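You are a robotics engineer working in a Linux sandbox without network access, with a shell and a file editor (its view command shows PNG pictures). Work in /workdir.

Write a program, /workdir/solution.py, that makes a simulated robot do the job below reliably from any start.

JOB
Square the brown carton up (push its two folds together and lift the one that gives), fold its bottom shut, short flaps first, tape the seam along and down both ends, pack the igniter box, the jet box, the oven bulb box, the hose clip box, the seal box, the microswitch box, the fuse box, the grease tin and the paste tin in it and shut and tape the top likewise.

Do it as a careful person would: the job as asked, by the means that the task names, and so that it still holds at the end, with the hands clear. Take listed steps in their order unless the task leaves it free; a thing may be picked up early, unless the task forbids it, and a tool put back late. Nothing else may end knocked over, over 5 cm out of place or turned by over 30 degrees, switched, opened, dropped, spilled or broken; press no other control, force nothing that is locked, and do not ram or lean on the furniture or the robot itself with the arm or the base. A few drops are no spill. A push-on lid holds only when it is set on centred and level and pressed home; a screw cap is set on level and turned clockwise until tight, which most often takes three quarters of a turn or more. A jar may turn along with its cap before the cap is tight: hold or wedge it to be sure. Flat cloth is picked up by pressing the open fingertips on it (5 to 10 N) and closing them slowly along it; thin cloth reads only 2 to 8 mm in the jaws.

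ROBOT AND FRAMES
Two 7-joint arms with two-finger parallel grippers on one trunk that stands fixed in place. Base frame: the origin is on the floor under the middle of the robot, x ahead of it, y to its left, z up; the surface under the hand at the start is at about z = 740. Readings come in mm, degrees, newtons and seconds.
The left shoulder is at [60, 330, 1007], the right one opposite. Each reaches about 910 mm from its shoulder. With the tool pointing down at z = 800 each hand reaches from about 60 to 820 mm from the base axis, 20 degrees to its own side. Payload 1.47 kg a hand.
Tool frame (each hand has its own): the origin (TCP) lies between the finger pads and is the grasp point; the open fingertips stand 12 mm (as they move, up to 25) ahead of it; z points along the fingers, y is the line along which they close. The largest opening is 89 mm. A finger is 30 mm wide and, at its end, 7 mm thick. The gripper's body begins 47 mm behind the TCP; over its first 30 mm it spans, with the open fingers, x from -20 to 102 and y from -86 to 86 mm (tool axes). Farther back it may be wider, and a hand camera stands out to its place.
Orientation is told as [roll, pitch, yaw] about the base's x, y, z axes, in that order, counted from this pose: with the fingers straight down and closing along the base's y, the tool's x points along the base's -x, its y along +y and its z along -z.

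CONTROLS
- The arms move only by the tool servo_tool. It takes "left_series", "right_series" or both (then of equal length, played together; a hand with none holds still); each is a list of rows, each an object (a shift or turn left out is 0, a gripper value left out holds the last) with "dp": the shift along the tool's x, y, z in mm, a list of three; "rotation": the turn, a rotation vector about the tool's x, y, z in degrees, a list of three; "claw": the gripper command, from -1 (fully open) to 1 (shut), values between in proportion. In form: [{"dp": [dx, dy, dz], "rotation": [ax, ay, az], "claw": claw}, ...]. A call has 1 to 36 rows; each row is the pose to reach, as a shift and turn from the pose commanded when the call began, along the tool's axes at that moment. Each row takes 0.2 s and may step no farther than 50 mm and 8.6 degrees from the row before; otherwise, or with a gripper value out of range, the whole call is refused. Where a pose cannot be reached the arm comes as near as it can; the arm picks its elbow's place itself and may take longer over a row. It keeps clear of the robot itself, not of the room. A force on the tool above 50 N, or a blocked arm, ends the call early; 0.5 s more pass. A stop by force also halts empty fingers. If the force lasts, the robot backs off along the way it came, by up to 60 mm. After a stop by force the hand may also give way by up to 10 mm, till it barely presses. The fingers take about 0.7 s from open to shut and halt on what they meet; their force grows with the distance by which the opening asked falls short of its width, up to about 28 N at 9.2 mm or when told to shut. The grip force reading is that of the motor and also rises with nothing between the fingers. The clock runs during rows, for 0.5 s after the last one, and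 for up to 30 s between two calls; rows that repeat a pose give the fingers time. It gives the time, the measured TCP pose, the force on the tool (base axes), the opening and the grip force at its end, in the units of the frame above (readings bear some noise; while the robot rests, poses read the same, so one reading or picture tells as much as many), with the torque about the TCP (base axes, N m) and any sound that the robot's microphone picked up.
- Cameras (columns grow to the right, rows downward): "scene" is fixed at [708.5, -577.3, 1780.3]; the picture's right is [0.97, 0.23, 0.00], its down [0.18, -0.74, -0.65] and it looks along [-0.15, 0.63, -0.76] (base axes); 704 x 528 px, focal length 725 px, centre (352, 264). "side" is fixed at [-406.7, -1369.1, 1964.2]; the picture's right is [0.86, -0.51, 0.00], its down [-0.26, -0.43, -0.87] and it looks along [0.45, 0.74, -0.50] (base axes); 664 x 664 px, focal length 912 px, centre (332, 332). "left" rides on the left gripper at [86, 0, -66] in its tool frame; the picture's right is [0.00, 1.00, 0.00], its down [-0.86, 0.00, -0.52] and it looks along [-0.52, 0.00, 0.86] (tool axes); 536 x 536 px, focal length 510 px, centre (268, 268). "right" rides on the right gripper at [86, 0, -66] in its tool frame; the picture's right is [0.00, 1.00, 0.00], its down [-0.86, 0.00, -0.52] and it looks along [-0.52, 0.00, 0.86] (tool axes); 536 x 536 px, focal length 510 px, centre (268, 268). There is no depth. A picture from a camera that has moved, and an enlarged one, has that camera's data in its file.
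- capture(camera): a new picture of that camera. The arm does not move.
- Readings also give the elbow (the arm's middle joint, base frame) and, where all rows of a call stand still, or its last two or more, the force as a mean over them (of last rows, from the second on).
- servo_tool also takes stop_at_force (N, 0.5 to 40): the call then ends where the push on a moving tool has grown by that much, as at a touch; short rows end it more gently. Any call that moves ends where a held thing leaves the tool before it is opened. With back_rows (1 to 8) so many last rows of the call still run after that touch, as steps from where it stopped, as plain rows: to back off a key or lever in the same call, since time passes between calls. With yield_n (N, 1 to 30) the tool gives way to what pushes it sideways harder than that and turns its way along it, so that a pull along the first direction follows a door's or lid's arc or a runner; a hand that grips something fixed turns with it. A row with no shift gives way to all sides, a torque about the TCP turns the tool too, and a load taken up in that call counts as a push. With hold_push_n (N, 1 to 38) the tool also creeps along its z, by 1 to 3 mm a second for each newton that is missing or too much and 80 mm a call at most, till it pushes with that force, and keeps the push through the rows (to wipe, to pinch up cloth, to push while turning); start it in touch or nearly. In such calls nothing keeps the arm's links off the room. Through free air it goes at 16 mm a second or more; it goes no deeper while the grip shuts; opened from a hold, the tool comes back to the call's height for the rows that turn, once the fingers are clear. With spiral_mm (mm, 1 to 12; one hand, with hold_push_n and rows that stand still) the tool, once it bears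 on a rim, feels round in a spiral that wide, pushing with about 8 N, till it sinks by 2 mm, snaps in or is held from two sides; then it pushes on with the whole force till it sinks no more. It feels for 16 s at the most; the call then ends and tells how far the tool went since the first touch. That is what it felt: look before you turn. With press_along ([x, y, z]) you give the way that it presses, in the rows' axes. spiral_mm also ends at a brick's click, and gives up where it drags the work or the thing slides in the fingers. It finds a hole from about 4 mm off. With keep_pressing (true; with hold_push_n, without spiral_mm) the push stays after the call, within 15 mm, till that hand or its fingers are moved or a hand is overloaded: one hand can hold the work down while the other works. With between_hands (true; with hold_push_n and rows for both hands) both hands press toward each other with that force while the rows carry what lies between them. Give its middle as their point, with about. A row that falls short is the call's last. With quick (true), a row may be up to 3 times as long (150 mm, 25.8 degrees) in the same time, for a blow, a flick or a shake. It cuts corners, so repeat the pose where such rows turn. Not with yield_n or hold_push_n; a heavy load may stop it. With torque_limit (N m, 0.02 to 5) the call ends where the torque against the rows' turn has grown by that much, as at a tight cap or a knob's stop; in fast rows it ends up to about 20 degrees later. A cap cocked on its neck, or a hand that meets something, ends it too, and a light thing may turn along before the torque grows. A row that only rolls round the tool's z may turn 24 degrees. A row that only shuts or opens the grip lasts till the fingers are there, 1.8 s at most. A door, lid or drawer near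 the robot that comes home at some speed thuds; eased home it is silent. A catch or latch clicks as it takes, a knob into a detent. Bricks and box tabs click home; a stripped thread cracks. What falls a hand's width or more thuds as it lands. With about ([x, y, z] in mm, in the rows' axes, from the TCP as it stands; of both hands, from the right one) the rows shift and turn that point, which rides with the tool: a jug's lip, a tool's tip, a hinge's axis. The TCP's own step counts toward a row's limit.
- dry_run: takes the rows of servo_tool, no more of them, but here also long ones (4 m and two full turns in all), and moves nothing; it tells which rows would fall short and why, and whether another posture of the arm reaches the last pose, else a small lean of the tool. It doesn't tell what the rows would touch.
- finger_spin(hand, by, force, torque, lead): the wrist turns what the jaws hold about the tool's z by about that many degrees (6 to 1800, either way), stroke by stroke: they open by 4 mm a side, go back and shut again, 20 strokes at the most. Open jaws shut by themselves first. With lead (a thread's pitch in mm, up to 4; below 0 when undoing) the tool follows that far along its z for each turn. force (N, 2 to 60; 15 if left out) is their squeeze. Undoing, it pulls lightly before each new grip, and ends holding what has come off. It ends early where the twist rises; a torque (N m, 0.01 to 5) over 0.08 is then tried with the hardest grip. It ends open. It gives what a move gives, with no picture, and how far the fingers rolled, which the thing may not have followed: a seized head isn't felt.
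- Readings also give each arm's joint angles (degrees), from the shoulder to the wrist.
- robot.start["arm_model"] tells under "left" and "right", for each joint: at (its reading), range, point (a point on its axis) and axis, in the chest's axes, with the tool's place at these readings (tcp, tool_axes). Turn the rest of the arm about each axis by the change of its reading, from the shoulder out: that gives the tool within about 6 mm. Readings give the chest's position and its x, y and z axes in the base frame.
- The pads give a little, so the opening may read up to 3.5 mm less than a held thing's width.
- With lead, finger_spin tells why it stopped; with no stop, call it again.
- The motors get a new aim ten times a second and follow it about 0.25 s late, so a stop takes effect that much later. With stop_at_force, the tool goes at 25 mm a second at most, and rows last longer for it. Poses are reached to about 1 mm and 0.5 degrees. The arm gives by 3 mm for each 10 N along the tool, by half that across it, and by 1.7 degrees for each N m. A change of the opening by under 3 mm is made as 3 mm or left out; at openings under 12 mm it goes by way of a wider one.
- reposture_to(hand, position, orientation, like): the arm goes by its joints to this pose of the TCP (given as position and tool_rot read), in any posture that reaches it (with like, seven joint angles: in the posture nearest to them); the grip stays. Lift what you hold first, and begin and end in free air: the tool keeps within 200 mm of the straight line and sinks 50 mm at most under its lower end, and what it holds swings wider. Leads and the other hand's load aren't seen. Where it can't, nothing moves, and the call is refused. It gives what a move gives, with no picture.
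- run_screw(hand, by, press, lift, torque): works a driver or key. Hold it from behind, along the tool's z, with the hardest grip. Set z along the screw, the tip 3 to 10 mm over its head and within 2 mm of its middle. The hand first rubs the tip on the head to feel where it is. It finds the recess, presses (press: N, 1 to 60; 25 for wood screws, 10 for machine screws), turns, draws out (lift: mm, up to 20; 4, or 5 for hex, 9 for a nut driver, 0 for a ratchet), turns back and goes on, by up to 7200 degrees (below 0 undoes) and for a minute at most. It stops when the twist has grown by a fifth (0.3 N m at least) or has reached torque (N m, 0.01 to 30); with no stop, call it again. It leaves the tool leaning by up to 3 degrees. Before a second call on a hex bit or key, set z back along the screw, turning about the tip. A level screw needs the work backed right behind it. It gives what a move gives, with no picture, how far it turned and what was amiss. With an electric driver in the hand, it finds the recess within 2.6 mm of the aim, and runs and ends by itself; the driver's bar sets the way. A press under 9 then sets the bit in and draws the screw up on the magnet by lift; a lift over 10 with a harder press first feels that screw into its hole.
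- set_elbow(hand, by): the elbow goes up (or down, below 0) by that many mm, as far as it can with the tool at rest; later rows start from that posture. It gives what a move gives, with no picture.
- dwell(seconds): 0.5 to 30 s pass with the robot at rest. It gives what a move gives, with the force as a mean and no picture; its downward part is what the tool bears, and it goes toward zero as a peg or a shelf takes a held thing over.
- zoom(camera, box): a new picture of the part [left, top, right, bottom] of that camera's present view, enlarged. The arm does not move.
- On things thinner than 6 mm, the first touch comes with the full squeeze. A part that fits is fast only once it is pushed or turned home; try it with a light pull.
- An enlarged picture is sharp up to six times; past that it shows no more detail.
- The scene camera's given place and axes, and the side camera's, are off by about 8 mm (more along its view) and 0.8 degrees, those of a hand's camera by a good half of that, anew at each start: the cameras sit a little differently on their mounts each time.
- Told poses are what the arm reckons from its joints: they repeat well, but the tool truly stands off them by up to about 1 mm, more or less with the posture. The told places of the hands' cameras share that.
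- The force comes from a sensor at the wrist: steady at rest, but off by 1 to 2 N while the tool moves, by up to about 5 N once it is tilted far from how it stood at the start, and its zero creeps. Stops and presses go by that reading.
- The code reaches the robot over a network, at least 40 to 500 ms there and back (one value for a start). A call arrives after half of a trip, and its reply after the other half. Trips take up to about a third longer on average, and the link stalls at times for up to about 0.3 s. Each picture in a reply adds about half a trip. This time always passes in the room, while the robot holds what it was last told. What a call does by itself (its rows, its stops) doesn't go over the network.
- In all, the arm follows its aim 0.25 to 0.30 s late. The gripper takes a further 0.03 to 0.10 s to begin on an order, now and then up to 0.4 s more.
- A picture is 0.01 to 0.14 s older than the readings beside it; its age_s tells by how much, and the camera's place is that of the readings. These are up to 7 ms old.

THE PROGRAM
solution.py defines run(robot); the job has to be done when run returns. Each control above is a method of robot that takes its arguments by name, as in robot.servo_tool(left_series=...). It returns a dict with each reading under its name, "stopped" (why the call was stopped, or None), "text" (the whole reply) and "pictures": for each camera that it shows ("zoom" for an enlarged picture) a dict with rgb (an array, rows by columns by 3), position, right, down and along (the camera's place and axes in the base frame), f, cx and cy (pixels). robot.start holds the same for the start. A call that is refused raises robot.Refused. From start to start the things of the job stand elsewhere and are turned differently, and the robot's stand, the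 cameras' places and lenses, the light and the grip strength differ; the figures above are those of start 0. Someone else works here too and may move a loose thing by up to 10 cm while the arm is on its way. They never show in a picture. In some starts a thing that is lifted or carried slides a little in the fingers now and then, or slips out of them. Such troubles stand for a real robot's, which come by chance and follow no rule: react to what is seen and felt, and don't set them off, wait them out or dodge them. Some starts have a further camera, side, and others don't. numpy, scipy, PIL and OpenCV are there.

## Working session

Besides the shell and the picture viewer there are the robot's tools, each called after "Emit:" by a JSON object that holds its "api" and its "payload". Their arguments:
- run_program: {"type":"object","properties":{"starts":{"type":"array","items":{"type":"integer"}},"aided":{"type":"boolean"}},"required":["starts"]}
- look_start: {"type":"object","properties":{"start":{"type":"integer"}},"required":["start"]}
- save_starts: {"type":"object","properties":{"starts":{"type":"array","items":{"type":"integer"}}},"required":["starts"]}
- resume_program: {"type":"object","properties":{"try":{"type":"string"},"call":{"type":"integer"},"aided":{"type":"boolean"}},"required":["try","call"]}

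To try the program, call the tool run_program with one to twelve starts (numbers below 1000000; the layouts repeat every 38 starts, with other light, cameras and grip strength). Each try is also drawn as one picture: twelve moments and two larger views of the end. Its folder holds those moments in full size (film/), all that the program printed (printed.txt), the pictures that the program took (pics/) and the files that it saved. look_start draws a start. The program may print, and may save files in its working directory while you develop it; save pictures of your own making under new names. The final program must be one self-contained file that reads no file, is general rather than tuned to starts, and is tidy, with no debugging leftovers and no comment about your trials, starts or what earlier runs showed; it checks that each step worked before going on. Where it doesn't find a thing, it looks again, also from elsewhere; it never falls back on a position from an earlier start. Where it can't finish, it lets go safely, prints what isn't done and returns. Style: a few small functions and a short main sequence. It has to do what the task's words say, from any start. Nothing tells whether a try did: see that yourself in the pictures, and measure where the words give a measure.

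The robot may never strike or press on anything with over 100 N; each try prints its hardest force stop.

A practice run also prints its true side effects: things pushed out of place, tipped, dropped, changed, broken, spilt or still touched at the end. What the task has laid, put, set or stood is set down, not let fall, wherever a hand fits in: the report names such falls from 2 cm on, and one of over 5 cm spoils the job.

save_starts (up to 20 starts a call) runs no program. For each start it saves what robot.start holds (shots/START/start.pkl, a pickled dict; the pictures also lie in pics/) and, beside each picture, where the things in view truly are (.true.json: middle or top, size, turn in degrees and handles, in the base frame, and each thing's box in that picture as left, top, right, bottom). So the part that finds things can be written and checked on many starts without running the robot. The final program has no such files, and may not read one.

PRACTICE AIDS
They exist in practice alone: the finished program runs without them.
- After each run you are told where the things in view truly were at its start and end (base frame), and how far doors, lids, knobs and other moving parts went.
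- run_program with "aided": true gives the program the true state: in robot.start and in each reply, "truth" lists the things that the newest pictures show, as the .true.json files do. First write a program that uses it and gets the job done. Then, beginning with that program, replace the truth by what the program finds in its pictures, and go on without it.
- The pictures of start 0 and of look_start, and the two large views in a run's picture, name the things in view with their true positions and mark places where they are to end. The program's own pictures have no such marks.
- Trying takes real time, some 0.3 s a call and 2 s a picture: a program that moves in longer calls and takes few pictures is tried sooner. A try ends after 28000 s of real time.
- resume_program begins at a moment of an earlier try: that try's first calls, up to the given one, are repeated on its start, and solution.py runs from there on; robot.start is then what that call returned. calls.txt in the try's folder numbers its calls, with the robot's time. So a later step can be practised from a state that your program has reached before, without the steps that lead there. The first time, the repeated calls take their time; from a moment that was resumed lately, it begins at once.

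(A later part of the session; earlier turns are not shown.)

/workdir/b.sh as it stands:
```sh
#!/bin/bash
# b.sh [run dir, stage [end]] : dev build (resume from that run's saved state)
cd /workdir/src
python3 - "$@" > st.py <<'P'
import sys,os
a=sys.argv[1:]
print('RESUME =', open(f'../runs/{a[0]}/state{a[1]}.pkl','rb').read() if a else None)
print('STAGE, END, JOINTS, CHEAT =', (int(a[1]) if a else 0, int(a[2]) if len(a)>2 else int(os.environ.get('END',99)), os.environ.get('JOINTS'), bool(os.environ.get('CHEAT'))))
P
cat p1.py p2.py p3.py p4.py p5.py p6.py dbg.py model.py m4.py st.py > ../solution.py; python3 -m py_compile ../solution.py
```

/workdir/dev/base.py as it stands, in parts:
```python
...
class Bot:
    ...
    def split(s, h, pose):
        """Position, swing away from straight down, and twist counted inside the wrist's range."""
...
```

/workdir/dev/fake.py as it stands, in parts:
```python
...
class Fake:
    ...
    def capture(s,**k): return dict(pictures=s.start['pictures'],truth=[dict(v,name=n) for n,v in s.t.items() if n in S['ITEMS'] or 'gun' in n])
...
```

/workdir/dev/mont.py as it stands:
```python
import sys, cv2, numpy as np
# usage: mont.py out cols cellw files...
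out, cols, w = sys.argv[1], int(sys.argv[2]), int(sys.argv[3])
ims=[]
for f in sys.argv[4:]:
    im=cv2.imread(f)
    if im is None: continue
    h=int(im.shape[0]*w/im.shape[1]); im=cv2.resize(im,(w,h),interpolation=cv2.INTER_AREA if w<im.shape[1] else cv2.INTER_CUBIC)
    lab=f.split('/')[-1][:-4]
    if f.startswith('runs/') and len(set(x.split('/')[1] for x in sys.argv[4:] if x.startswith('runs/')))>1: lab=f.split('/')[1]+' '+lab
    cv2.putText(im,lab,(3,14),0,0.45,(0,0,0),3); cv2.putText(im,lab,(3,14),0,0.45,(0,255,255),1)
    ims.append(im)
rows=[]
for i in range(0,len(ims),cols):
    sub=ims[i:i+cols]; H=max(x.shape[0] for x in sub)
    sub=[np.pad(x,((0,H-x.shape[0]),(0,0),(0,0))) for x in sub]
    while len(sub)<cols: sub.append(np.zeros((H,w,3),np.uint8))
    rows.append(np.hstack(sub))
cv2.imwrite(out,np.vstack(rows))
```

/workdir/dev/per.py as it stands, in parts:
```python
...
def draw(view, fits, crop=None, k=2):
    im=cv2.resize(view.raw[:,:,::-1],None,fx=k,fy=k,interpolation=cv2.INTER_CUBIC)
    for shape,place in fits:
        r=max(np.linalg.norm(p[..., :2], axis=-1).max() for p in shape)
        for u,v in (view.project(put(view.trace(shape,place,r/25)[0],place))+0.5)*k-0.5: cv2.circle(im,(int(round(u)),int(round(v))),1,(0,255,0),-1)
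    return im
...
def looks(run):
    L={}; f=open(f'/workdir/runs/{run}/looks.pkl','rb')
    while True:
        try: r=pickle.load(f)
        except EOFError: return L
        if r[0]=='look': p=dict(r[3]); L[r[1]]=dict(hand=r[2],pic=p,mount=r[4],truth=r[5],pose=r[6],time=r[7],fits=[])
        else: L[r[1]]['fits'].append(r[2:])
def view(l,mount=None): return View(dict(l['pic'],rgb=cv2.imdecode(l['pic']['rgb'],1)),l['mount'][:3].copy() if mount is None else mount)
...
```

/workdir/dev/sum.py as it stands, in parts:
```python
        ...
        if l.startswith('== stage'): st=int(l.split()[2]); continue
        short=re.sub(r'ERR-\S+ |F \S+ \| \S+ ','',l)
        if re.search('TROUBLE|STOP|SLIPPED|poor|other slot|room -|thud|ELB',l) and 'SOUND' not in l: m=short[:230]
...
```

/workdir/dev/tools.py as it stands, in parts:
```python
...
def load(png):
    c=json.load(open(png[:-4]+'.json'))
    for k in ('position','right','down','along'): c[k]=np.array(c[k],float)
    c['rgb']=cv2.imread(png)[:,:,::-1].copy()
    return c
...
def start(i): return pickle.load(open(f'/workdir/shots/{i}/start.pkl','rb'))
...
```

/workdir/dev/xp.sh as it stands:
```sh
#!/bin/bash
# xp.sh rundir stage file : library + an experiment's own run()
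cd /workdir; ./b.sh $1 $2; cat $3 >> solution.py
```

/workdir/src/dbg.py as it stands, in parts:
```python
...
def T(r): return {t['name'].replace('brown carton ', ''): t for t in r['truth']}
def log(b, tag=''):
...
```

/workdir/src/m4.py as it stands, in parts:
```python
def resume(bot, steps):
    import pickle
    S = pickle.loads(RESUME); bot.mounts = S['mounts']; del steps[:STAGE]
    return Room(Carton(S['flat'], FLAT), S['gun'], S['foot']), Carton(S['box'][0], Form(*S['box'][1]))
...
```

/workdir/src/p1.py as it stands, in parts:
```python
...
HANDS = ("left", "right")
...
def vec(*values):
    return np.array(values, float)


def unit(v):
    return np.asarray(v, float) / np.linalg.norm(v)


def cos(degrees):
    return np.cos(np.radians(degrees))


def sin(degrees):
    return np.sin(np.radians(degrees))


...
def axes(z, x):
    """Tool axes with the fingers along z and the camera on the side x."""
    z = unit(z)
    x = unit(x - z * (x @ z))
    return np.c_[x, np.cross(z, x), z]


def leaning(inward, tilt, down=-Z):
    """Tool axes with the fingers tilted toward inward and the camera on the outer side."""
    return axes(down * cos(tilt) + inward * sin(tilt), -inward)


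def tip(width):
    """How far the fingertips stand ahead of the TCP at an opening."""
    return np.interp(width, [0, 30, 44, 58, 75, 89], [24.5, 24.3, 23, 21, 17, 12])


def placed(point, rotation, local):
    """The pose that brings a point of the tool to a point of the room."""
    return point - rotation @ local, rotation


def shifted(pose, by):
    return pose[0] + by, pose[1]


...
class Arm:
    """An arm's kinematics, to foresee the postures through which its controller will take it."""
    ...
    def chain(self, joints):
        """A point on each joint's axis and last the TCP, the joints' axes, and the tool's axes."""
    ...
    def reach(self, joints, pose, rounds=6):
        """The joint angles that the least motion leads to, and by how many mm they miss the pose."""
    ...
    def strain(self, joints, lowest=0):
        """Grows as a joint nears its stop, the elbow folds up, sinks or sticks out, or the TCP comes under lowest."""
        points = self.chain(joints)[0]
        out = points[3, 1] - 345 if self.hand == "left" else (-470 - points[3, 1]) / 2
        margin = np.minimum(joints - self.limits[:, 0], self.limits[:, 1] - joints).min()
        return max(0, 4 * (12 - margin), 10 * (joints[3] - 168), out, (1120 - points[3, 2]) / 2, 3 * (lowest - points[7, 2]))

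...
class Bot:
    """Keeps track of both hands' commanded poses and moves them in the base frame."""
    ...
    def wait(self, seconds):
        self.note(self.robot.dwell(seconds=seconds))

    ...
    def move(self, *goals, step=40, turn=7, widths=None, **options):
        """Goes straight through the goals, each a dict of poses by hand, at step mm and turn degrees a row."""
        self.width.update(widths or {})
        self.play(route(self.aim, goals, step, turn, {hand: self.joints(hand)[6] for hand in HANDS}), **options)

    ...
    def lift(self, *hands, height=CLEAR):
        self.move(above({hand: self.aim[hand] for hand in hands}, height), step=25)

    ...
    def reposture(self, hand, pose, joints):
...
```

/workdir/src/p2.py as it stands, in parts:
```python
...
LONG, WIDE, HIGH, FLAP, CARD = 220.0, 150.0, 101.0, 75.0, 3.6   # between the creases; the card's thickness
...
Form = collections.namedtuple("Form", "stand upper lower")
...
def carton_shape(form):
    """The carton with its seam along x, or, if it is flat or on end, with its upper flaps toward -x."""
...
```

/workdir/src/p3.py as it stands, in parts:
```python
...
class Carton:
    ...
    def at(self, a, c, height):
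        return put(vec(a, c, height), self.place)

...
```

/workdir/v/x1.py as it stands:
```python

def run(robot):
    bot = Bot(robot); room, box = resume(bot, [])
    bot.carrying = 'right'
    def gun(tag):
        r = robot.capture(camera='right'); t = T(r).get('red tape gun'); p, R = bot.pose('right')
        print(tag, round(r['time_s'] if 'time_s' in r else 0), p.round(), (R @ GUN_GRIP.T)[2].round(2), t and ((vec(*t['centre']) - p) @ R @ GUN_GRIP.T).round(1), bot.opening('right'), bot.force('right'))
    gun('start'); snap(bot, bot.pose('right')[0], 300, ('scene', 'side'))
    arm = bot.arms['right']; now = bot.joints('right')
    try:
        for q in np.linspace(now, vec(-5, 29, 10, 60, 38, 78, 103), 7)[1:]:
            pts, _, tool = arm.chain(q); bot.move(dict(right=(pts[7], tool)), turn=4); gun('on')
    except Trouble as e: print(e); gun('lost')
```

Emit:
{"api": "resume_program", "payload": {"try": "046_start8", "call": 120, "aided": true}}

```text
start 8: the program crashed; ended at 276 s after 3 calls; force stops 0; side effects: spares carton back bottom is still touched; spares carton front bottom is still touched; tape gun is still touched; picture: runs/047_start8/film.png
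truly, at the start (base frame, mm): brown carton middle [625.0, 150.0, 742.0], turned -89.0 degrees; igniter box middle [510.0, 376.0, 758.0], turned -47.0 degrees; brown carton inside top [580.0, 149.0, 818.0], turned -89.0 degrees; jet box middle [510.0, 297.0, 754.0], turned -86.0 degrees; oven bulb box middle [613.0, 376.0, 757.0], turned -161.0 degrees; hose clip box middle [698.0, 380.0, 756.0], turned 94.0 degrees; seal box middle [863.0, 378.0, 753.0], turned -11.0 degrees; microswitch box middle [691.0, 312.0, 755.0], turned 81.0 degrees; fuse box middle [825.0, 213.0, 752.0], turned -162.0 degrees; grease tin middle [778.0, 328.0, 756.0], turned -175.0 degrees; paste tin middle [824.0, 141.0, 756.0], turned -85.0 degrees; brown carton back bottom flap middle [539.0, -2.0, 751.0], turned to 0.0 degrees (shut 90.0, open 0.0); brown carton back wall middle [627.0, 0.0, 751.0], turned to 178.0 degrees (shut 90.0, open 0.0); brown carton back top flap middle [716.0, 2.0, 751.0], turned to 0.0 degrees (shut 90.0, open 0.0); red tape gun middle [684.0, -204.0, 769.0], turned 22.0 degrees; brown carton front bottom flap middle [536.0, 148.0, 742.0], turned to 0.0 degrees (shut 90.0, open 0.0)
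truly, at the end (base frame, mm): brown carton middle [600.0, 102.0, 866.0], turned 165.0 degrees; igniter box middle [510.0, 376.0, 758.0], turned -47.0 degrees; brown carton inside top [580.0, 27.0, 911.0], turned 165.0 degrees; jet box middle [510.0, 297.0, 754.0], turned -86.0 degrees; oven bulb box middle [613.0, 376.0, 757.0], turned -161.0 degrees; hose clip box middle [698.0, 380.0, 756.0], turned 94.0 degrees; seal box middle [863.0, 378.0, 753.0], turned -11.0 degrees; microswitch box middle [710.0, 289.0, 755.0], turned 79.0 degrees; fuse box middle [825.0, 213.0, 752.0], turned -162.0 degrees; grease tin middle [778.0, 328.0, 756.0], turned -175.0 degrees; paste tin middle [824.0, 141.0, 756.0], turned -85.0 degrees; brown carton right bottom flap middle [507.0, 46.0, 913.0], turned to 90.0 degrees (shut 90.0, open 0.0); red tape gun middle [768.0, -142.0, 1070.0], turned 0.0 degrees; brown carton back bottom flap middle [567.0, -9.0, 917.0], turned to 90.3 degrees (shut 90.0, open 0.0); brown carton front bottom flap middle [590.0, 65.0, 917.0], turned to 90.3 degrees (shut 90.0, open 0.0); brown carton back wall middle [557.0, -46.0, 866.0], turned to 91.4 degrees (shut 90.0, open 0.0)
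truly, parts that move: brown carton back bottom flap turns from 90 (shut) to 0 (open) degrees: 0 at the start, 0 to 90.3 on the way, 90.3 at the end; brown carton back wall turns from 90 (shut) to 0 (open) degrees: 178 at the start, 46 to 178 on the way, 91.4 at the end; brown carton back top flap turns from 90 (shut) to 0 (open) degrees: 0 at the start, 0 to 0.3 on the way, 0.2 at the end; brown carton front bottom flap turns from 90 (shut) to 0 (open) degrees: 0 at the start, 0 to 90.3 on the way, 90.3 at the end; brown carton left bottom flap turns from 90 (shut) to 0 (open) degrees: 0 at the start, 0 to 149.7 on the way, 90 at the end; brown carton left wall turns from 90 (shut) to 0 (open) degrees: 2 at the start, 2 to 134 on the way, 88.6 at the end; brown carton left top flap turns from 90 (shut) to 0 (open) degrees: 0 at the start, 0 to 0.1 on the way, 0.1 at the end; brown carton front top flap turns from 90 (shut) to 0 (open) degrees: 0 at the start, 0 to 0 on the way, 0 at the end
start 0 [ 715. -153. 1085.] [-0.51  0.75  0.43] [52.6 17.  -3.1] 22.1 [ 0.9 -0.5 -2.1]
Traceback (most recent call last):
  File "solution.py", line 1446, in run
    gun('start'); snap(bot, bot.pose('right')[0], 300, ('scene', 'side'))
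                  ~~~~^^^^^^^^^^^^^^^^^^^^^^^^^^^^^^^^^^^^^^^^^^^^^^^^^^^
  File "solution.py", line 1391, in snap
    b.robot.zoom(camera=cam, box=[int(max(0, u - k)), int(max(0, v - k)), int(u + k), int(v + k)])
    ~~~~~~~~~~~~^^^^^^^^^^^^^^^^^^^^^^^^^^^^^^^^^^^^^^^^^^^^^^^^^^^^^^^^^^^^^^^^^^^^^^^^^^^^^^^^^^
Refused: 645 is not a number from 0 to 528
```

```bash
cd /workdir && sed -i "s/; snap(bot, bot.pose('right')\[0\], 300, ('scene', 'side'))//" v/x1.py && sed -i '/snap(bot, box.at(125/d' src/p4.py && dev/xp.sh 046_start8 2 v/x1.py
```

```text
(no output)
```

Emit:
{"api": "resume_program", "payload": {"try": "046_start8", "call": 120, "aided": true}}

```text
start 8: the program ran to its end; ended at 289 s after 13 calls; force stops 0; side effects: spares carton back bottom is still touched; spares carton front bottom is still touched; tape gun is still touched; picture: runs/048_start8/film.png
truly, at the start (base frame, mm): brown carton middle [625.0, 150.0, 742.0], turned -89.0 degrees; igniter box middle [510.0, 376.0, 758.0], turned -47.0 degrees; brown carton inside top [580.0, 149.0, 818.0], turned -89.0 degrees; jet box middle [510.0, 297.0, 754.0], turned -86.0 degrees; oven bulb box middle [613.0, 376.0, 757.0], turned -161.0 degrees; hose clip box middle [698.0, 380.0, 756.0], turned 94.0 degrees; seal box middle [863.0, 378.0, 753.0], turned -11.0 degrees; microswitch box middle [691.0, 312.0, 755.0], turned 81.0 degrees; fuse box middle [825.0, 213.0, 752.0], turned -162.0 degrees; grease tin middle [778.0, 328.0, 756.0], turned -175.0 degrees; paste tin middle [824.0, 141.0, 756.0], turned -85.0 degrees; brown carton back bottom flap middle [539.0, -2.0, 751.0], turned to 0.0 degrees (shut 90.0, open 0.0); brown carton back wall middle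 [627.0, 0.0, 751.0], turned to 178.0 degrees (shut 90.0, open 0.0); brown carton back top flap middle [716.0, 2.0, 751.0], turned to 0.0 degrees (shut 90.0, open 0.0); red tape gun middle [684.0, -204.0, 769.0], turned 22.0 degrees; brown carton front bottom flap middle [536.0, 148.0, 742.0], turned to 0.0 degrees (shut 90.0, open 0.0)
truly, at the end (base frame, mm): brown carton middle [600.0, 102.0, 866.0], turned 165.0 degrees; igniter box middle [510.0, 376.0, 758.0], turned -47.0 degrees; brown carton inside top [580.0, 27.0, 911.0], turned 165.0 degrees; jet box middle [510.0, 297.0, 754.0], turned -86.0 degrees; oven bulb box middle [613.0, 376.0, 757.0], turned -161.0 degrees; hose clip box middle [698.0, 380.0, 756.0], turned 94.0 degrees; seal box middle [863.0, 378.0, 753.0], turned -11.0 degrees; microswitch box middle [710.0, 289.0, 755.0], turned 79.0 degrees; fuse box middle [825.0, 213.0, 752.0], turned -162.0 degrees; grease tin middle [778.0, 328.0, 756.0], turned -175.0 degrees; paste tin middle [824.0, 141.0, 756.0], turned -85.0 degrees; brown carton right bottom flap middle [507.0, 46.0, 913.0], turned to 90.0 degrees (shut 90.0, open 0.0); brown carton right wall middle [471.0, 57.0, 866.0], turned to 88.6 degrees (shut 90.0, open 0.0); red tape gun middle [727.0, -162.0, 1109.0], turned 5.0 degrees; brown carton back bottom flap middle [567.0, -9.0, 917.0], turned to 90.3 degrees (shut 90.0, open 0.0); brown carton front bottom flap middle [590.0, 65.0, 917.0], turned to 90.3 degrees (shut 90.0, open 0.0)
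truly, parts that move: brown carton back bottom flap turns from 90 (shut) to 0 (open) degrees: 0 at the start, 0 to 90.3 on the way, 90.3 at the end; brown carton back wall turns from 90 (shut) to 0 (open) degrees: 178 at the start, 178 to 178 on the way, 178 at the end; brown carton back top flap turns from 90 (shut) to 0 (open) degrees: 0 at the start, 0 to 0 on the way, 0 at the end; brown carton front bottom flap turns from 90 (shut) to 0 (open) degrees: 0 at the start, 0 to 90.3 on the way, 90.3 at the end; brown carton right bottom flap turns from 90 (shut) to 0 (open) degrees: 90 at the start, 90 to 90 on the way, 90 at the end; brown carton right wall turns from 90 (shut) to 0 (open) degrees: 88.6 at the start, 88.6 to 88.6 on the way, 88.6 at the end
start 0 [ 715. -153. 1085.] [-0.51  0.75  0.43] [52.6 17.  -3.1] 22.1 [ 0.9 -0.5 -2.1]
on 0 [ 718. -147. 1101.] [-0.63  0.71  0.31] [53.  17.  -2.7] 22.1 [ 1.  -0.4 -2. ]
on 0 [ 719. -143. 1113.] [-0.75  0.63  0.19] [52.7 18.4 -2.8] 22.1 [ 0.9 -0.4 -1.7]
on 0 [ 719. -144. 1129.] [-0.85  0.51  0.1 ] [53.1 17.5 -2.1] 22.1 [ 1.2 -0.5 -2. ]
on 0 [ 717. -146. 1139.] [-0.93  0.36  0.03] [50.8 18.1 -3.1] 22.1 [ 1.1 -0.4 -3. ]
on 0 [ 713. -152. 1151.] [-0.98  0.19 -0.  ] [53.1 17.3 -2.8] 22.1 [ 1.4 -0.4 -2.4]
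on 0 [ 708. -160. 1162.] [-1.    0.02 -0.  ] [53.  18.2 -3.1] 22.1 [ 1.1 -0.8 -2.2]
```

```bash
cd /workdir && python3 - <<'E'
s=open('v/x1.py').read()
i=s.index("        for q in np.linspace"); j=s.index("    except Trouble")
s=s[:i]+"""        bot.wait(3)
        for q in [vec(-5, 29, 10, 60, 38, 78, 103), now] * 3:
            pts, _, tool = arm.chain(q); bot.reposture('right', (pts[7], tool), q); gun('on %.1f' % bot.last['time_s'])
"""+s[j:]
open('v/x1.py','w').write(s)
E
dev/xp.sh 046_start8 2 v/x1.py
```

```text
(no output)
```

Emit:
{"api": "resume_program", "payload": {"try": "046_start8", "call": 120, "aided": true}}

```text
start 8: the program ran to its end; ended at 298 s after 14 calls; force stops 0; side effects: spares carton back bottom is still touched; spares carton front bottom is still touched; tape gun is still touched; picture: runs/049_start8/film.png
truly, at the start (base frame, mm): brown carton middle [625.0, 150.0, 742.0], turned -89.0 degrees; igniter box middle [510.0, 376.0, 758.0], turned -47.0 degrees; brown carton inside top [580.0, 149.0, 818.0], turned -89.0 degrees; jet box middle [510.0, 297.0, 754.0], turned -86.0 degrees; oven bulb box middle [613.0, 376.0, 757.0], turned -161.0 degrees; hose clip box middle [698.0, 380.0, 756.0], turned 94.0 degrees; seal box middle [863.0, 378.0, 753.0], turned -11.0 degrees; microswitch box middle [691.0, 312.0, 755.0], turned 81.0 degrees; fuse box middle [825.0, 213.0, 752.0], turned -162.0 degrees; grease tin middle [778.0, 328.0, 756.0], turned -175.0 degrees; paste tin middle [824.0, 141.0, 756.0], turned -85.0 degrees; brown carton back bottom flap middle [539.0, -2.0, 751.0], turned to 0.0 degrees (shut 90.0, open 0.0); brown carton back wall middle [627.0, 0.0, 751.0], turned to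 178.0 degrees (shut 90.0, open 0.0); brown carton back top flap middle [716.0, 2.0, 751.0], turned to 0.0 degrees (shut 90.0, open 0.0); red tape gun middle [684.0, -204.0, 769.0], turned 22.0 degrees; brown carton front bottom flap middle [536.0, 148.0, 742.0], turned to 0.0 degrees (shut 90.0, open 0.0)
truly, at the end (base frame, mm): brown carton middle [600.0, 101.0, 866.0], turned 165.0 degrees; igniter box middle [510.0, 376.0, 758.0], turned -47.0 degrees; brown carton inside top [580.0, 27.0, 911.0], turned 165.0 degrees; jet box middle [510.0, 297.0, 754.0], turned -86.0 degrees; oven bulb box middle [613.0, 376.0, 757.0], turned -161.0 degrees; hose clip box middle [698.0, 380.0, 756.0], turned 94.0 degrees; seal box middle [863.0, 378.0, 753.0], turned -11.0 degrees; microswitch box middle [710.0, 289.0, 755.0], turned 79.0 degrees; fuse box middle [825.0, 213.0, 752.0], turned -162.0 degrees; grease tin middle [778.0, 328.0, 756.0], turned -175.0 degrees; paste tin middle [824.0, 141.0, 756.0], turned -85.0 degrees; brown carton right bottom flap middle [507.0, 46.0, 913.0], turned to 90.0 degrees (shut 90.0, open 0.0); brown carton right wall middle [470.0, 57.0, 866.0], turned to 88.6 degrees (shut 90.0, open 0.0); red tape gun middle [770.0, -140.0, 1067.0], turned 2.0 degrees; brown carton back bottom flap middle [567.0, -9.0, 917.0], turned to 90.3 degrees (shut 90.0, open 0.0); brown carton front bottom flap middle [590.0, 65.0, 917.0], turned to 90.3 degrees (shut 90.0, open 0.0)
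truly, parts that move: brown carton back bottom flap turns from 90 (shut) to 0 (open) degrees: 0 at the start, 0 to 90.3 on the way, 90.3 at the end; brown carton back wall turns from 90 (shut) to 0 (open) degrees: 178 at the start, 178 to 178 on the way, 178 at the end; brown carton back top flap turns from 90 (shut) to 0 (open) degrees: 0 at the start, 0 to 0 on the way, 0 at the end; brown carton front bottom flap turns from 90 (shut) to 0 (open) degrees: 0 at the start, 0 to 90.3 on the way, 90.3 at the end; brown carton right bottom flap turns from 90 (shut) to 0 (open) degrees: 90 at the start, 90 to 90 on the way, 90 at the end; brown carton right wall turns from 90 (shut) to 0 (open) degrees: 88.6 at the start, 88.6 to 88.6 on the way, 88.6 at the end
start 0 [ 715. -153. 1085.] [-0.51  0.75  0.43] [52.6 17.  -3.1] 22.1 [ 0.9 -0.5 -2.1]
on 281.6 0 [ 707. -160. 1163.] [-1.    0.03 -0.01] [54.2 17.7 -3.1] 22.1 [ 1.  -0.8 -2.2]
on 284.6 0 [ 715. -152. 1086.] [-0.51  0.74  0.43] [52.9 18.1 -2.4] 22.1 [ 1.  -0.2 -1.8]
on 287.6 0 [ 708. -160. 1162.] [-1.    0.03 -0.02] [55.6 16.9 -5.9] 22.1 [ 1.1 -1.  -2.3]
on 291.3 0 [ 715. -152. 1086.] [-0.5   0.75  0.43] [56.6 16.9 -6.3] 22.1 [ 0.9 -0.3 -1.7]
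on 294.4 0 [ 707. -161. 1160.] [-1.    0.02 -0.01] [55.  17.4 -6. ] 22.1 [ 0.5 -1.1 -3.3]
on 297.4 0 [ 715. -153. 1086.] [-0.51  0.74  0.43] [56.6 16.8 -5.2] 22.1 [ 1.1 -0.2 -1.9]
```

```bash
cd /workdir && grep -E "SLIPPED|TROUBLE|gun 2" runs/04[23]_start11/log.txt | sed -E 's/F \S+ \| \S+//' | cut -c10-150; cd dev; python3 - <<'E'
from per import *
for run in ('042_start11','043_start11','046_start27','046_start10','045_start12','045_start19'):
    s=''
    for k,l in looks(run).items():
        t=l['truth'].get('red tape gun')
        if l['hand']=='right' and t:
            p,R=l['pose']; G=axes(X*sin(46)-Z*cos(46),X); d=(vec(*t['centre'])-p)@R@G.T
            if np.linalg.norm(d)<80: s+=f' {k}:{d.round().astype(int)}'
    print(run,s)
L=looks('046_start27')
for k,l in L.items():
    for f in l['fits']:
        if f[0]=='fuse box' and l['time']>800: print(k,l['time'],f[1],round(f[2],2),f[3],f[4])
E
```

```text
start11/log.txt:#232 gun 22.0 21.1  back_b=50 (505, 41, 866, 165, 90)
start11/log.txt:#997 TROUBLE something was in the hand's way  back_t=-68 front_t=-66 (506, 42, 792, -14, 90) stopped in row 19 (right hand): 
start11/log.txt:#1034 gun 22.0 20.9  back_t=-50 front_t=-61 (505, 42, 792, -15, 90)
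start11/log.txt:#1048 TROUBLE the left hand did not meet the carton  left_t=151 (505, 42, 792, -15, 90)
start11/log.txt:#203 gun 22.0 21.4   (505, 40, 866, 165, 90)
start11/log.txt:SLIPPED jet box [401. 263. 816.]
start11/log.txt:SLIPPED jet box [428. 162. 990.]
start11/log.txt:#1171 gun 22.0 21.1   (479, 24, 792, -18, 90)
start11/log.txt:#1227 TROUBLE the right hand could not reach its goal   (479, 24, 792, -18, 90) right hand out of reach, approached as far as
start11/log.txt:#1255 TROUBLE the right hand could not reach its goal   (479, 24, 792, -18, 90)
042_start11  13:[54 17 -3] 14:[54 17 -3] 15:[55 17 -3] 16:[55 17 -3] 61:[54 17 -3] 62:[54 17 -4]
043_start11  10:[53 17 -3] 11:[54 18 -4] 12:[54 17 -3] 75:[52 17 -3] 76:[53 17 -4]
046_start27  11:[53 18 -3] 12:[54 17 -3] 13:[55 17 -3] 61:[53 18 -3] 62:[53 17 -4] 63:[53 17 -4]
046_start10  11:[52 18 -3] 12:[52 18 -4] 13:[51 17 -3] 51:[52 18 -3] 52:[53 18 -4] 53:[54 17 -4]
045_start12  10:[53 17 -3] 11:[53 17 -4] 12:[54 16 -3] 49:[53 17 -3] 50:[53 17 -4] 51:[55 16 -3]
045_start19  10:[53 17 -3] 11:[53 17 -3] 12:[53 16 -2] 53:[52 17 -3] 54:[54 17 -5] 55:[54 18 -4]
45 804.2 None 1.29 [710.9 510.2 -91.1] [711. 510. -90.]
46 821.3 None 0.84 [528.5  55.1 264.5] [552. 232. 345.]
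```

```bash
cd /workdir && sed -n 1,16p runs/046_start13/log.txt | cut -c1-170; python3 - <<'E'
import pickle,numpy as np
f=open('runs/046_start13/rec.pkl','rb')
while 1:
    try: r=pickle.load(f)
    except EOFError: break
    if r[0]=='left' and 80<r[7]<105: print(r[7],np.round(r[1]).astype(int),np.round(r[4]).astype(int),np.round(r[2][0]),r[5])
E
cd dev; python3 - <<'E'
from per import *
L=looks('046_start13'); l=L[4]; v=view(l); f=l['fits'][0]
print({k:(t.get('centre'),t.get('yaw'),t.get('now')) for k,t in l['truth'].items() if 'wall' in k or k=='brown carton'})
cv2.imwrite('../v/a.png',draw(v,[(carton_shape(Form(*f[1])),f[3])],k=1))
E
```

```text
   see 1 carton  1.09 err 3.3 -4.8 1.0
   see 2 carton ((0, 0), (0, 0)) 1.01 err 1.1 -3.3 0.9
   see 3 tape gun  1.11 err 0.7 1.1 0.1
== stage 0 at 25.5
#42 at folds F -0,-0,-0 | -1,-1,4 left_wall=2 right_wall=2 (514, 51, 742, -73, 0)
#48 popped F -1,3,-0 | 1,-3,-0 left_wall=70 right_wall=70 back_wall=110 (522, 30, 792, -72, 27)
#61 bent F 0,1,1 | 0,-3,2 left_wall=134 right_wall=134 (519, 51, 845, -65, 72)
#65 stood F 2,2,6 | 1,-1,-0 right_wall=112 left_wall=112 back_wall=68 (528, 27, 853, -56, 85)
   see 4 carton ((0, 0), (0, 0)) 0.79 err -9.6 24.1 1.1
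   see 4 carton ((0, 0), (0, 0)) 0.67 err 40.4 -129.8 0.9
#99 clasped 29 F -2,10,3 | 2,-11,1 back_wall=106 ERR-r[3, -10, 2]/1 (523, 56, 849, -69, 74)
#104 STOP F -1,2,-1 | 0,-2,-2 back_wall=95 ERR-l[23, -18, 78]/47 ERR-r[-16, -44, 76]/48 (510, 29, 926, -162, 85) the left forearm leant on something, up to 16 N stops so 
#104 TROUBLE stopped in row 17 (left hand): the arm was blocked (hand on something outside); the commanded pose is now the measured one F -1,2,-1 | 0,-2,-2 back_wall=95 (
#106 STOP F -0,0,0 | -1,0,0 left_wall=83 back_wall=97 ERR-l[0, 5, 14]/0 ERR-r[4, -6, 14]/0 (446, 17, 874, -148, 83) the left forearm leant on something, up to 41 N hardes
   see 5 carton ((0, 0), (0, 0)) 0.59 err -21.6 -79.6 -4.7
   see 5 carton ((0, 0), (0, 0)) 0.52 err 95.9 -16.5 18.9
88.8 [ 20 -24   7 146   6  17 130] [ 20 -24   7 146   6  17 130] [ 485.  110. 1045.] [-11.9, 350.1, 1294.7]
96.3 [ 20 -24   7 146   6  17 130] [ 23   0   7 157   7 -18 129] [ 485.  110. 1045.] [106.0, 303.8, 1299.9]
98.8 [ 23   0   7 157   7 -18 129] [ 30   5   7 150  26 -17 116] [485. 110. 880.] [123.1, 287.1, 1295.0]
104.1 [ 30   5   7 150  26 -17 116] [ 138  -24 -113  112   15   54  121] [500.  77. 880.] [194.9, 386.1, 1266.0]
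{'brown carton': ([522.0, 39.0, 850.0], -66.0, None), 'left wall': ([543.0, -7.0, 959.0], None, 76.4)}
```

View /workdir/v/a.png

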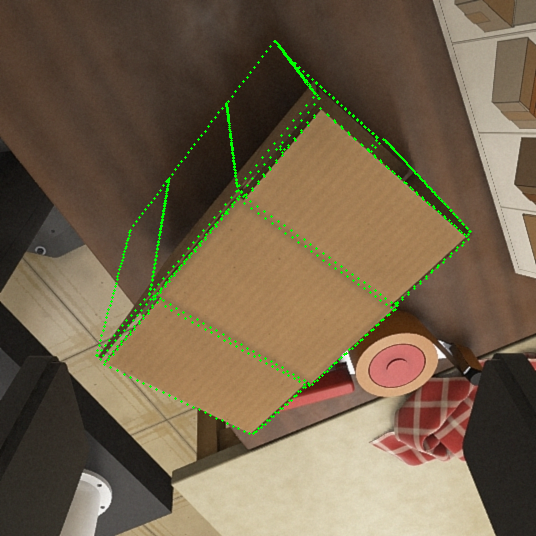

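```bash
cd /workdir && for d in runs/04[2356]_start*; do echo -n "${d:5}: "; grep -m1 clasped $d/log.txt | grep -oE "[a-z]+_wall=[0-9]+|[0-9]+\)" | tr '\n' ' '; grep -m1 " down" $d/log.txt | grep -oE "[a-z]+_wall=[0-9]+" | tr '\n' ' '; echo; done; cd dev; cat > t9.py <<'E'
from per import *
def recs(run):
    f=open(f'../runs/{run}/rec.pkl','rb')
    while 1:
        try: yield pickle.load(f)
        except EOFError: return
def arms(i):
    s=tools.start(i); return {h:Arm(h,s['arm_model'][h],s['chest position']) for h in HANDS}
if __name__=='__main__':
  A=arms(13)['left']
  for r in recs('046_start13'):
    if r[0]=='left' and 104<r[7]<105:
        q=np.array(r[1]); print(len(r[3]))
        for k,p in enumerate(r[3][:18]):
            q,m=A.reach(q,p)
            if k%2: print(k,q.round().astype(int),round(m,1),A.chain(q)[0][3].round(),round(A.strain(q)))
E
python3 t9.py
```

```text
042_start11: 89) 
042_start20: 90) 
043_start11: 90) 
043_start20: 90) 
045_start10: 
045_start12: 90) 
045_start19: 90) 
045_start27: 
046_start10: 91) 
046_start13: back_wall=106 74) back_wall=120 left_wall=60 
046_start27: 90) 
046_start8: 90) 
31
1 [ 41   2   0 145  55 -13  91] 0.3 [ 106.  289. 1298.] 0
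3 [ 22   4  18 124 138 -16   4] 0.0 [ 119.  288. 1296.] 0
5 [ 12   3  25 119 154 -19 -14] 0.0 [ 116.  295. 1297.] 0
7 [ -4  10  32 109 185 -28 -51] 0.0 [ 155.  309. 1288.] 90
9 [ -8  19  34  99 191 -38 -58] 0.0 [ 198.  320. 1270.] 111
11 [ -7  29  34  88 192 -50 -58] 0.0 [ 241.  324. 1243.] 115
13 [ -4  40  33  73 192 -62 -57] 0.0 [ 283.  318. 1204.] 115
15 [  1  53  32  53 192 -77 -54] 0.1 [ 320.  296. 1148.] 116
17 [  7  64  28  37 196 -91 -51] 16.1 [ 338.  270. 1095.] 134
```

```bash
cd /workdir; grep -hE "popped|bent|stood" runs/046_start{27,10,8}/log.txt runs/045_start{12,19}/log.txt | cut -c1-120; cd dev; cat > t10.py <<'E'
from t9 import *
import glob
R=[]
for d in sorted(glob.glob('../runs/04[356]_*')):
    run=d[8:]; AA=arms(int(run.split('start')[1]))
    for r in recs(run):
        if r[6] or len(r[3])<5: continue
        A=AA[r[0]]; q=np.array(r[1]); sm=9; lim=99
        for p in r[3]:
            q,m=A.reach(q,p); P,S,_=A.chain(q); sm=min(sm,np.linalg.svd(np.c_[np.cross(S,P[7]-P[:7])/300,S])[1][-1]); lim=min(lim,(A.limits[:,1]-q).min(),(q-A.limits[:,0]).min())
        if lim>0: R.append((sm,abs(q-r[4]).max(),np.linalg.norm(A.chain(q)[0][3]-r[5]),q[3]))
R=np.array(R)
for a,b in ((0,.05),(.05,.08),(.08,.12),(.12,.16),(.16,.2),(.2,.3),(.3,9)):
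    k=(R[:,0]>=a)&(R[:,0]<b)
    if k.any(): print(a,b,k.sum(),np.percentile(R[k,1],[50,90,100]),np.percentile(R[k,2],[50,90,100]))
A=arms(13)['left']
for q in ([20,-24,7,146,6,17,130],[23,0,7,157,7,-18,129],[30,5,7,150,26,-17,116],[41,2,0,145,55,-13,91],[22,-5,4,128,107,22,-12],[0,0,0,100,0,60,0],[0,30,0,100,0,0,0],[0,0,0,100,0,0,0],[0,0,0,100,90,0,0],[0,30,0,150,0,0,0],[0,30,0,30,0,60,0],[0,30,0,165,0,30,0]):
    P,S,_=A.chain(np.array(q,float)); print(q,np.linalg.svd(np.c_[np.cross(S,P[7]-P[:7])/300,S])[1][-1].round(3),end='; ')
E
python3 t10.py
```

```text
#40 popped F 0,3,-0 | 0,-3,-0 left_wall=71 right_wall=71 back_wall=109 (471, 209, 792, -85, 27)
#53 bent F -0,1,0 | 0,-1,-1 left_wall=134 right_wall=134 back_wall=46 (469, 233, 846, -85, 72)
#56 stood F -0,0,0 | 0,-1,-1 left_wall=107 back_wall=73 right_wall=107 (470, 216, 853, -111, 90)
#48 popped F -2,2,-0 | 1,-2,-0 left_wall=71 right_wall=71 back_wall=109 (485, 225, 792, -56, 27)
#62 bent F -1,0,0 | 0,-1,-1 left_wall=134 right_wall=134 back_wall=46 (471, 246, 847, -57, 73)
#65 stood F 1,-0,-0 | -0,0,0 back_wall=84 left_wall=96 right_wall=96 (480, 233, 853, 124, 96)
#42 popped F 0,3,-0 | 0,-3,0 left_wall=71 right_wall=71 back_wall=109 (625, 130, 792, -89, 27)
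#55 bent F -0,1,0 | 1,-2,0 left_wall=134 right_wall=134 back_wall=46 (625, 153, 846, -88, 72)
#58 stood F -0,-0,0 | 1,-1,1 back_wall=85 left_wall=95 right_wall=95 (625, 145, 853, 91, 95)
#44 popped F -1,3,-1 | 2,-2,-1 left_wall=71 right_wall=71 back_wall=109 (617, 118, 792, -67, 27)
#57 bent F 0,0,-0 | 2,-0,-3 left_wall=134 right_wall=134 back_wall=46 (608, 139, 846, -67, 72)
#61 stood F 1,-2,-0 | 1,1,-2 back_wall=81 left_wall=99 (607, 141, 852, 113, 99)
#41 popped F -1,4,0 | 1,-3,0 left_wall=71 right_wall=71 back_wall=109 (487, 21, 792, -73, 27)
#54 bent F 0,1,0 | 0,-1,-1 left_wall=134 right_wall=134 back_wall=46 (480, 42, 846, -73, 72)
#57 stood F 0,0,-0 | 0,-0,0 back_wall=84 left_wall=96 (481, 38, 853, 107, 96)
0 0.05 25 [ 4.1 10.4 43.9] [  5.3  29.9 157.8]
0.05 0.08 15 [ 1.4 23.6 35.2] [  3.4  42.1 152.2]
0.08 0.12 40 [ 1.8  5.3 82.2] [ 2.4  9.1 38.7]
0.12 0.16 136 [ 0.8  1.9 75.9] [ 1.5  3.7 70.8]
0.16 0.2 112 [ 0.5  1.7 17.5] [ 1.4  3.7 62.7]
0.2 0.3 373 [  0.6   1.7 123.3] [  1.3   3.8 174.9]
0.3 9 610 [ 0.4  1.4 61.3] [  1.    3.  147.4]
[20, -24, 7, 146, 6, 17, 130] 0.272; [23, 0, 7, 157, 7, -18, 129] 0.077; [30, 5, 7, 150, 26, -17, 116] 0.07; [41, 2, 0, 145, 55, -13, 91] 0.023; [22, -5, 4, 128, 107, 22, -12] 0.217; [0, 0, 0, 100, 0, 60, 0] 0.362; [0, 30, 0, 100, 0, 0, 0] 0.204; [0, 0, 0, 100, 0, 0, 0] 0.074; [0, 0, 0, 100, 90, 0, 0] 0.081; [0, 30, 0, 150, 0, 0, 0] 0.27; [0, 30, 0, 30, 0, 60, 0] 0.043; [0, 30, 0, 165, 0, 30, 0] 0.48; 
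```

```bash
cd /workdir; awk '$2>40 && $2<72' runs/046_start13/calls.txt | tr '\n' ';'; cd dev; python3 - <<'E'
from t9 import *
import glob
for d in sorted(glob.glob('../runs/04[2356]_*')):
    L=looks(d[8:]); l=[l for l in L.values() if any(f[1] and f[1][0]=='on end' for f in l['fits'])][:1]
    if l: print(d[8:],[t['now'] for k,t in l[0]['truth'].items() if 'wall' in k and 'now' in t],end='; ')
print()
for d in sorted(glob.glob('../runs/04[356]_*')):
    run=d[8:]; AA=arms(int(run.split('start')[1]))
    for r in recs(run):
        if r[6] or len(r[3])<5: continue
        A=AA[r[0]]; q=np.array(r[1]); lim=99
        for p in r[3]: q,m=A.reach(q,p); lim=min(lim,(A.limits[:,1]-q).min(),(q-A.limits[:,0]).min())
        if lim>0 and np.linalg.norm(A.chain(q)[0][3]-r[5])>40: print(run,r[7],r[0][0],*[np.round(x).astype(int).tolist() for x in (r[1],q,r[4],r[5])])
E
python3 dev/mont.py 2>/dev/null; ls ../runs/046_start13/film | head -14
```

```text
20 40.7 s servo_tool;21 42.4 s servo_tool;22 47.7 s servo_tool;23 52.4 s servo_tool;24 61.3 s dwell;25 64.6 s servo_tool;26 66.3 s servo_tool;27 69.2 s servo_tool;28 70.3 s servo_tool;042_start11 [89.3]; 042_start20 [90.7]; 043_start11 [89.3]; 043_start20 [90.4]; 045_start10 []; 045_start12 [90.4]; 045_start19 [89.8, 90.2]; 045_start27 []; 046_start10 [89.7]; 046_start13 [76.4]; 046_start27 [89.3]; 046_start8 [89.9]; 
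043_start11 1226.9 r [28, -39, 42, 164, 59, -7, 103] [21, -64, 75, 167, 64, 5, 126] [24, -55, 47, 173, -12, -4, 175] [-156, -386, 1204]
043_start20 146.0 l [27, 3, 13, 110, 0, 67, -155] [26, 20, 11, 104, -5, 57, -156] [-20, 44, 73, 101, -44, 70, -130] [277, 357, 1208]
043_start20 1076.2 r [23, -10, 25, 128, 147, -5, -12] [-5, -32, 62, 139, 174, 1, -22] [-9, -40, 71, 141, 154, 4, 5] [-103, -253, 1244]
045_start10 147.0 l [-6, -49, 29, 160, 128, -3, 2] [-45, -49, 76, 171, 174, 32, -18] [-36, -40, 59, 170, 175, 28, -34] [-50, 194, 1248]
045_start10 148.0 l [-36, -40, 59, 170, 175, 28, -34] [-21, -51, 51, 175, 172, 18, -26] [-36, -40, 59, 170, 175, 28, -34] [-50, 194, 1248]
045_start19 292.1 r [19, -62, 55, 165, 75, 10, 93] [13, -59, 68, 163, 112, 6, 65] [38, -35, 46, 170, 68, -23, 97] [-71, -384, 1269]
046_start10 1192.8 r [147, 38, -72, 128, 75, -15, 97] [157, 55, -80, 129, 78, -2, 107] [131, 26, -45, 122, 89, -33, 76] [-17, -184, 1255]
046_start13 609.9 l [-14, -71, 32, 157, 51, 63, 113] [-8, -58, 57, 173, 84, 37, 99] [17, -41, 32, 176, 60, 13, 112] [-100, 350, 1257]
046_start13 688.3 l [25, 30, 48, 95, -37, 81, 143] [28, 26, 50, 79, -34, 99, 136] [114, 37, -73, 81, 15, 92, 103] [28, 139, 1233]
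046_start27 1134.0 r [148, 32, -71, 132, 73, -20, 96] [159, 54, -81, 132, 83, -3, 102] [137, 25, -51, 126, 87, -32, 80] [-23, -197, 1260]
00_0s.png
01_24s.png
02_66s.png
03_96s.png
04_139s.png
05_178s.png
06_255s.png
07_318s.png
08_441s.png
09_547s.png
10_714s.png
11_766s.png
```

```bash
cd /workdir && cat > v/x1.py <<'E'

def run(robot):
    bot = Bot(robot); room, flat = resume(bot, [])
    across, corner = flat.c, vec(-15, 0, tip(36) - 6)
    def folds(left, right, left_tilt=0, right_tilt=0):
        return dict(left=placed(left, leaning(across, left_tilt), corner), right=placed(right, leaning(-across, right_tilt), corner))
    def bent(foot, long_slope, short_slope, left_tilt, right_tilt, back=0):
        left = flat.at(0, foot - LONG * cos(long_slope), 5 + LONG * sin(long_slope))
        right = flat.at(0, foot + WIDE * cos(short_slope), 5 + WIDE * sin(short_slope))
        squeeze = 3 * unit(right - left) - back * across
        return folds(left + squeeze, right - squeeze, left_tilt, right_tilt)
    def see(tag):
        r = robot.capture(camera='scene'); t = T(r); bot.last = dict(bot.last, truth=r['truth'])
        log(bot, tag); p = r['pictures']['scene']; d = flat.at(0, 0, 120) - p['position']; z = d @ p['along']; u, v = int(p['cx'] + p['f'] * (d @ p['right']) / z), int(p['cy'] + p['f'] * (d @ p['down']) / z)
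        robot.zoom(camera='scene', box=[u - 130, v - 130, u + 130, min(528, v + 130)])
    see('bent'); bot.move(bent(-60, 90, 38, 10, 32), step=10); see('38'); bot.move(bent(-60, 90, 18, 20, 32, 8), step=10); see('18')
    bot.move(dict(left=shifted(bot.aim["left"], -30 * across), right=shifted(bot.aim["right"], 50 * across)), step=15); see('out')
    bot.lift(*HANDS); see('up')
E
dev/xp.sh 046_start13 0 v/x1.py
```

```text
(no output)
```

Emit:
{"api": "resume_program", "payload": {"try": "046_start13", "call": 24, "aided": true}}

```text
start 13: the program ran to its end; ended at 77 s after 14 calls; force stops 0; side effects: none; picture: runs/050_start13/film.png
truly, at the start (base frame, mm): brown carton middle [514.0, 51.0, 742.0], turned -73.0 degrees; igniter box middle [411.0, 352.0, 758.0], turned -129.0 degrees; brown carton inside top [472.0, 37.0, 818.0], turned -73.0 degrees; jet box middle [683.0, 301.0, 754.0], turned 154.0 degrees; oven bulb box middle [495.0, 399.0, 757.0], turned 70.0 degrees; hose clip box middle [808.0, 221.0, 756.0], turned 70.0 degrees; seal box middle [508.0, 315.0, 753.0], turned -11.0 degrees; microswitch box middle [609.0, 356.0, 755.0], turned 170.0 degrees; fuse box middle [534.0, 242.0, 752.0], turned -79.0 degrees; grease tin middle [662.0, 215.0, 756.0], turned 41.0 degrees; paste tin middle [829.0, 327.0, 756.0], turned 125.0 degrees; brown carton back bottom flap middle [474.0, -119.0, 751.0], turned to 0.0 degrees (shut 90.0, open 0.0); brown carton back wall middle [559.0, -92.0, 751.0], turned to 178.0 degrees (shut 90.0, open 0.0); brown carton right bottom flap middle [489.0, -151.0, 744.0], turned to -0.0 degrees (shut 90.0, open 0.0); brown carton front bottom flap middle [430.0, 24.0, 742.0],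 turned to 0.0 degrees (shut 90.0, open 0.0); brown carton left bottom flap middle [423.0, 59.0, 748.0], turned to 0.0 degrees (shut 90.0, open 0.0)
truly, at the end (base frame, mm): brown carton middle [521.0, 39.0, 850.0], turned -66.0 degrees; igniter box middle [411.0, 352.0, 758.0], turned -129.0 degrees; brown carton inside top [511.0, -48.0, 868.0], turned -66.0 degrees; jet box middle [683.0, 301.0, 754.0], turned 154.0 degrees; oven bulb box middle [495.0, 399.0, 757.0], turned 70.0 degrees; hose clip box middle [808.0, 221.0, 756.0], turned 70.0 degrees; seal box middle [508.0, 315.0, 753.0], turned -11.0 degrees; microswitch box middle [609.0, 356.0, 755.0], turned 170.0 degrees; fuse box middle [534.0, 242.0, 752.0], turned -79.0 degrees; grease tin middle [662.0, 215.0, 756.0], turned 41.0 degrees; paste tin middle [829.0, 327.0, 756.0], turned 125.0 degrees; brown carton left wall middle [542.0, -7.0, 959.0], turned to 76.1 degrees (shut 90.0, open 0.0); brown carton left top flap middle [619.0, 28.0, 959.0], turned to 0.0 degrees (shut 90.0, open 0.0); brown carton left bottom flap middle [465.0, -43.0, 959.0], turned to 0.0 degrees (shut 90.0, open 0.0); brown carton back wall middle [585.0, -101.0, 851.0], turned to 103.9 degrees (shut 90.0, open 0.0); brown carton back bottom flap middle [504.0, -138.0, 851.0], turned to 0.0 degrees (shut 90.0, open 0.0)
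truly, parts that move: brown carton back bottom flap turns from 90 (shut) to 0 (open) degrees: 0 at the start, 0 to 0 on the way, 0 at the end; brown carton back wall turns from 90 (shut) to 0 (open) degrees: 178 at the start, 103.9 to 178 on the way, 103.9 at the end; brown carton right bottom flap turns from 90 (shut) to 0 (open) degrees: -0 at the start, -0 to 0.5 on the way, 0.5 at the end; brown carton front bottom flap turns from 90 (shut) to 0 (open) degrees: 0 at the start, 0 to 0 on the way, 0 at the end; brown carton left bottom flap turns from 90 (shut) to 0 (open) degrees: 0 at the start, 0 to 0 on the way, 0 at the end; brown carton right wall turns from 90 (shut) to 0 (open) degrees: 2 at the start, 2 to 135 on the way, 112.8 at the end; brown carton left top flap turns from 90 (shut) to 0 (open) degrees: 0 at the start, 0 to 0 on the way, 0 at the end; brown carton left wall turns from 90 (shut) to 0 (open) degrees: 2 at the start, 2 to 135 on the way, 76.1 at the end
```

```bash
cd /workdir && cut -c1-150 runs/050_start13/log.txt; python3 dev/mont.py v/a.png 5 330 $(ls runs/050_start13/pics/*zoom*.png)
```

```text
#61 bent F 0,1,1 | 0,-3,2 left_wall=134 right_wall=134 (519, 51, 845, -65, 72)
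#65 38 F 2,2,7 | 1,-2,2 left_wall=135 right_wall=135 ERR-l[2, 0, 6]/1 (529, 24, 852, -41, 87)
#68 18 F 1,2,6 | 0,-2,-1 right_wall=113 left_wall=113 ERR-l[3, 0, 5]/1 (529, 27, 852, -57, 85)
#71 out F -0,-0,1 | 0,0,-0 back_wall=104 left_wall=76 (521, 39, 850, -66, 76)
#75 up F -0,0,0 | -0,0,-0 left_wall=76 back_wall=104 (521, 39, 850, -66, 76)
```

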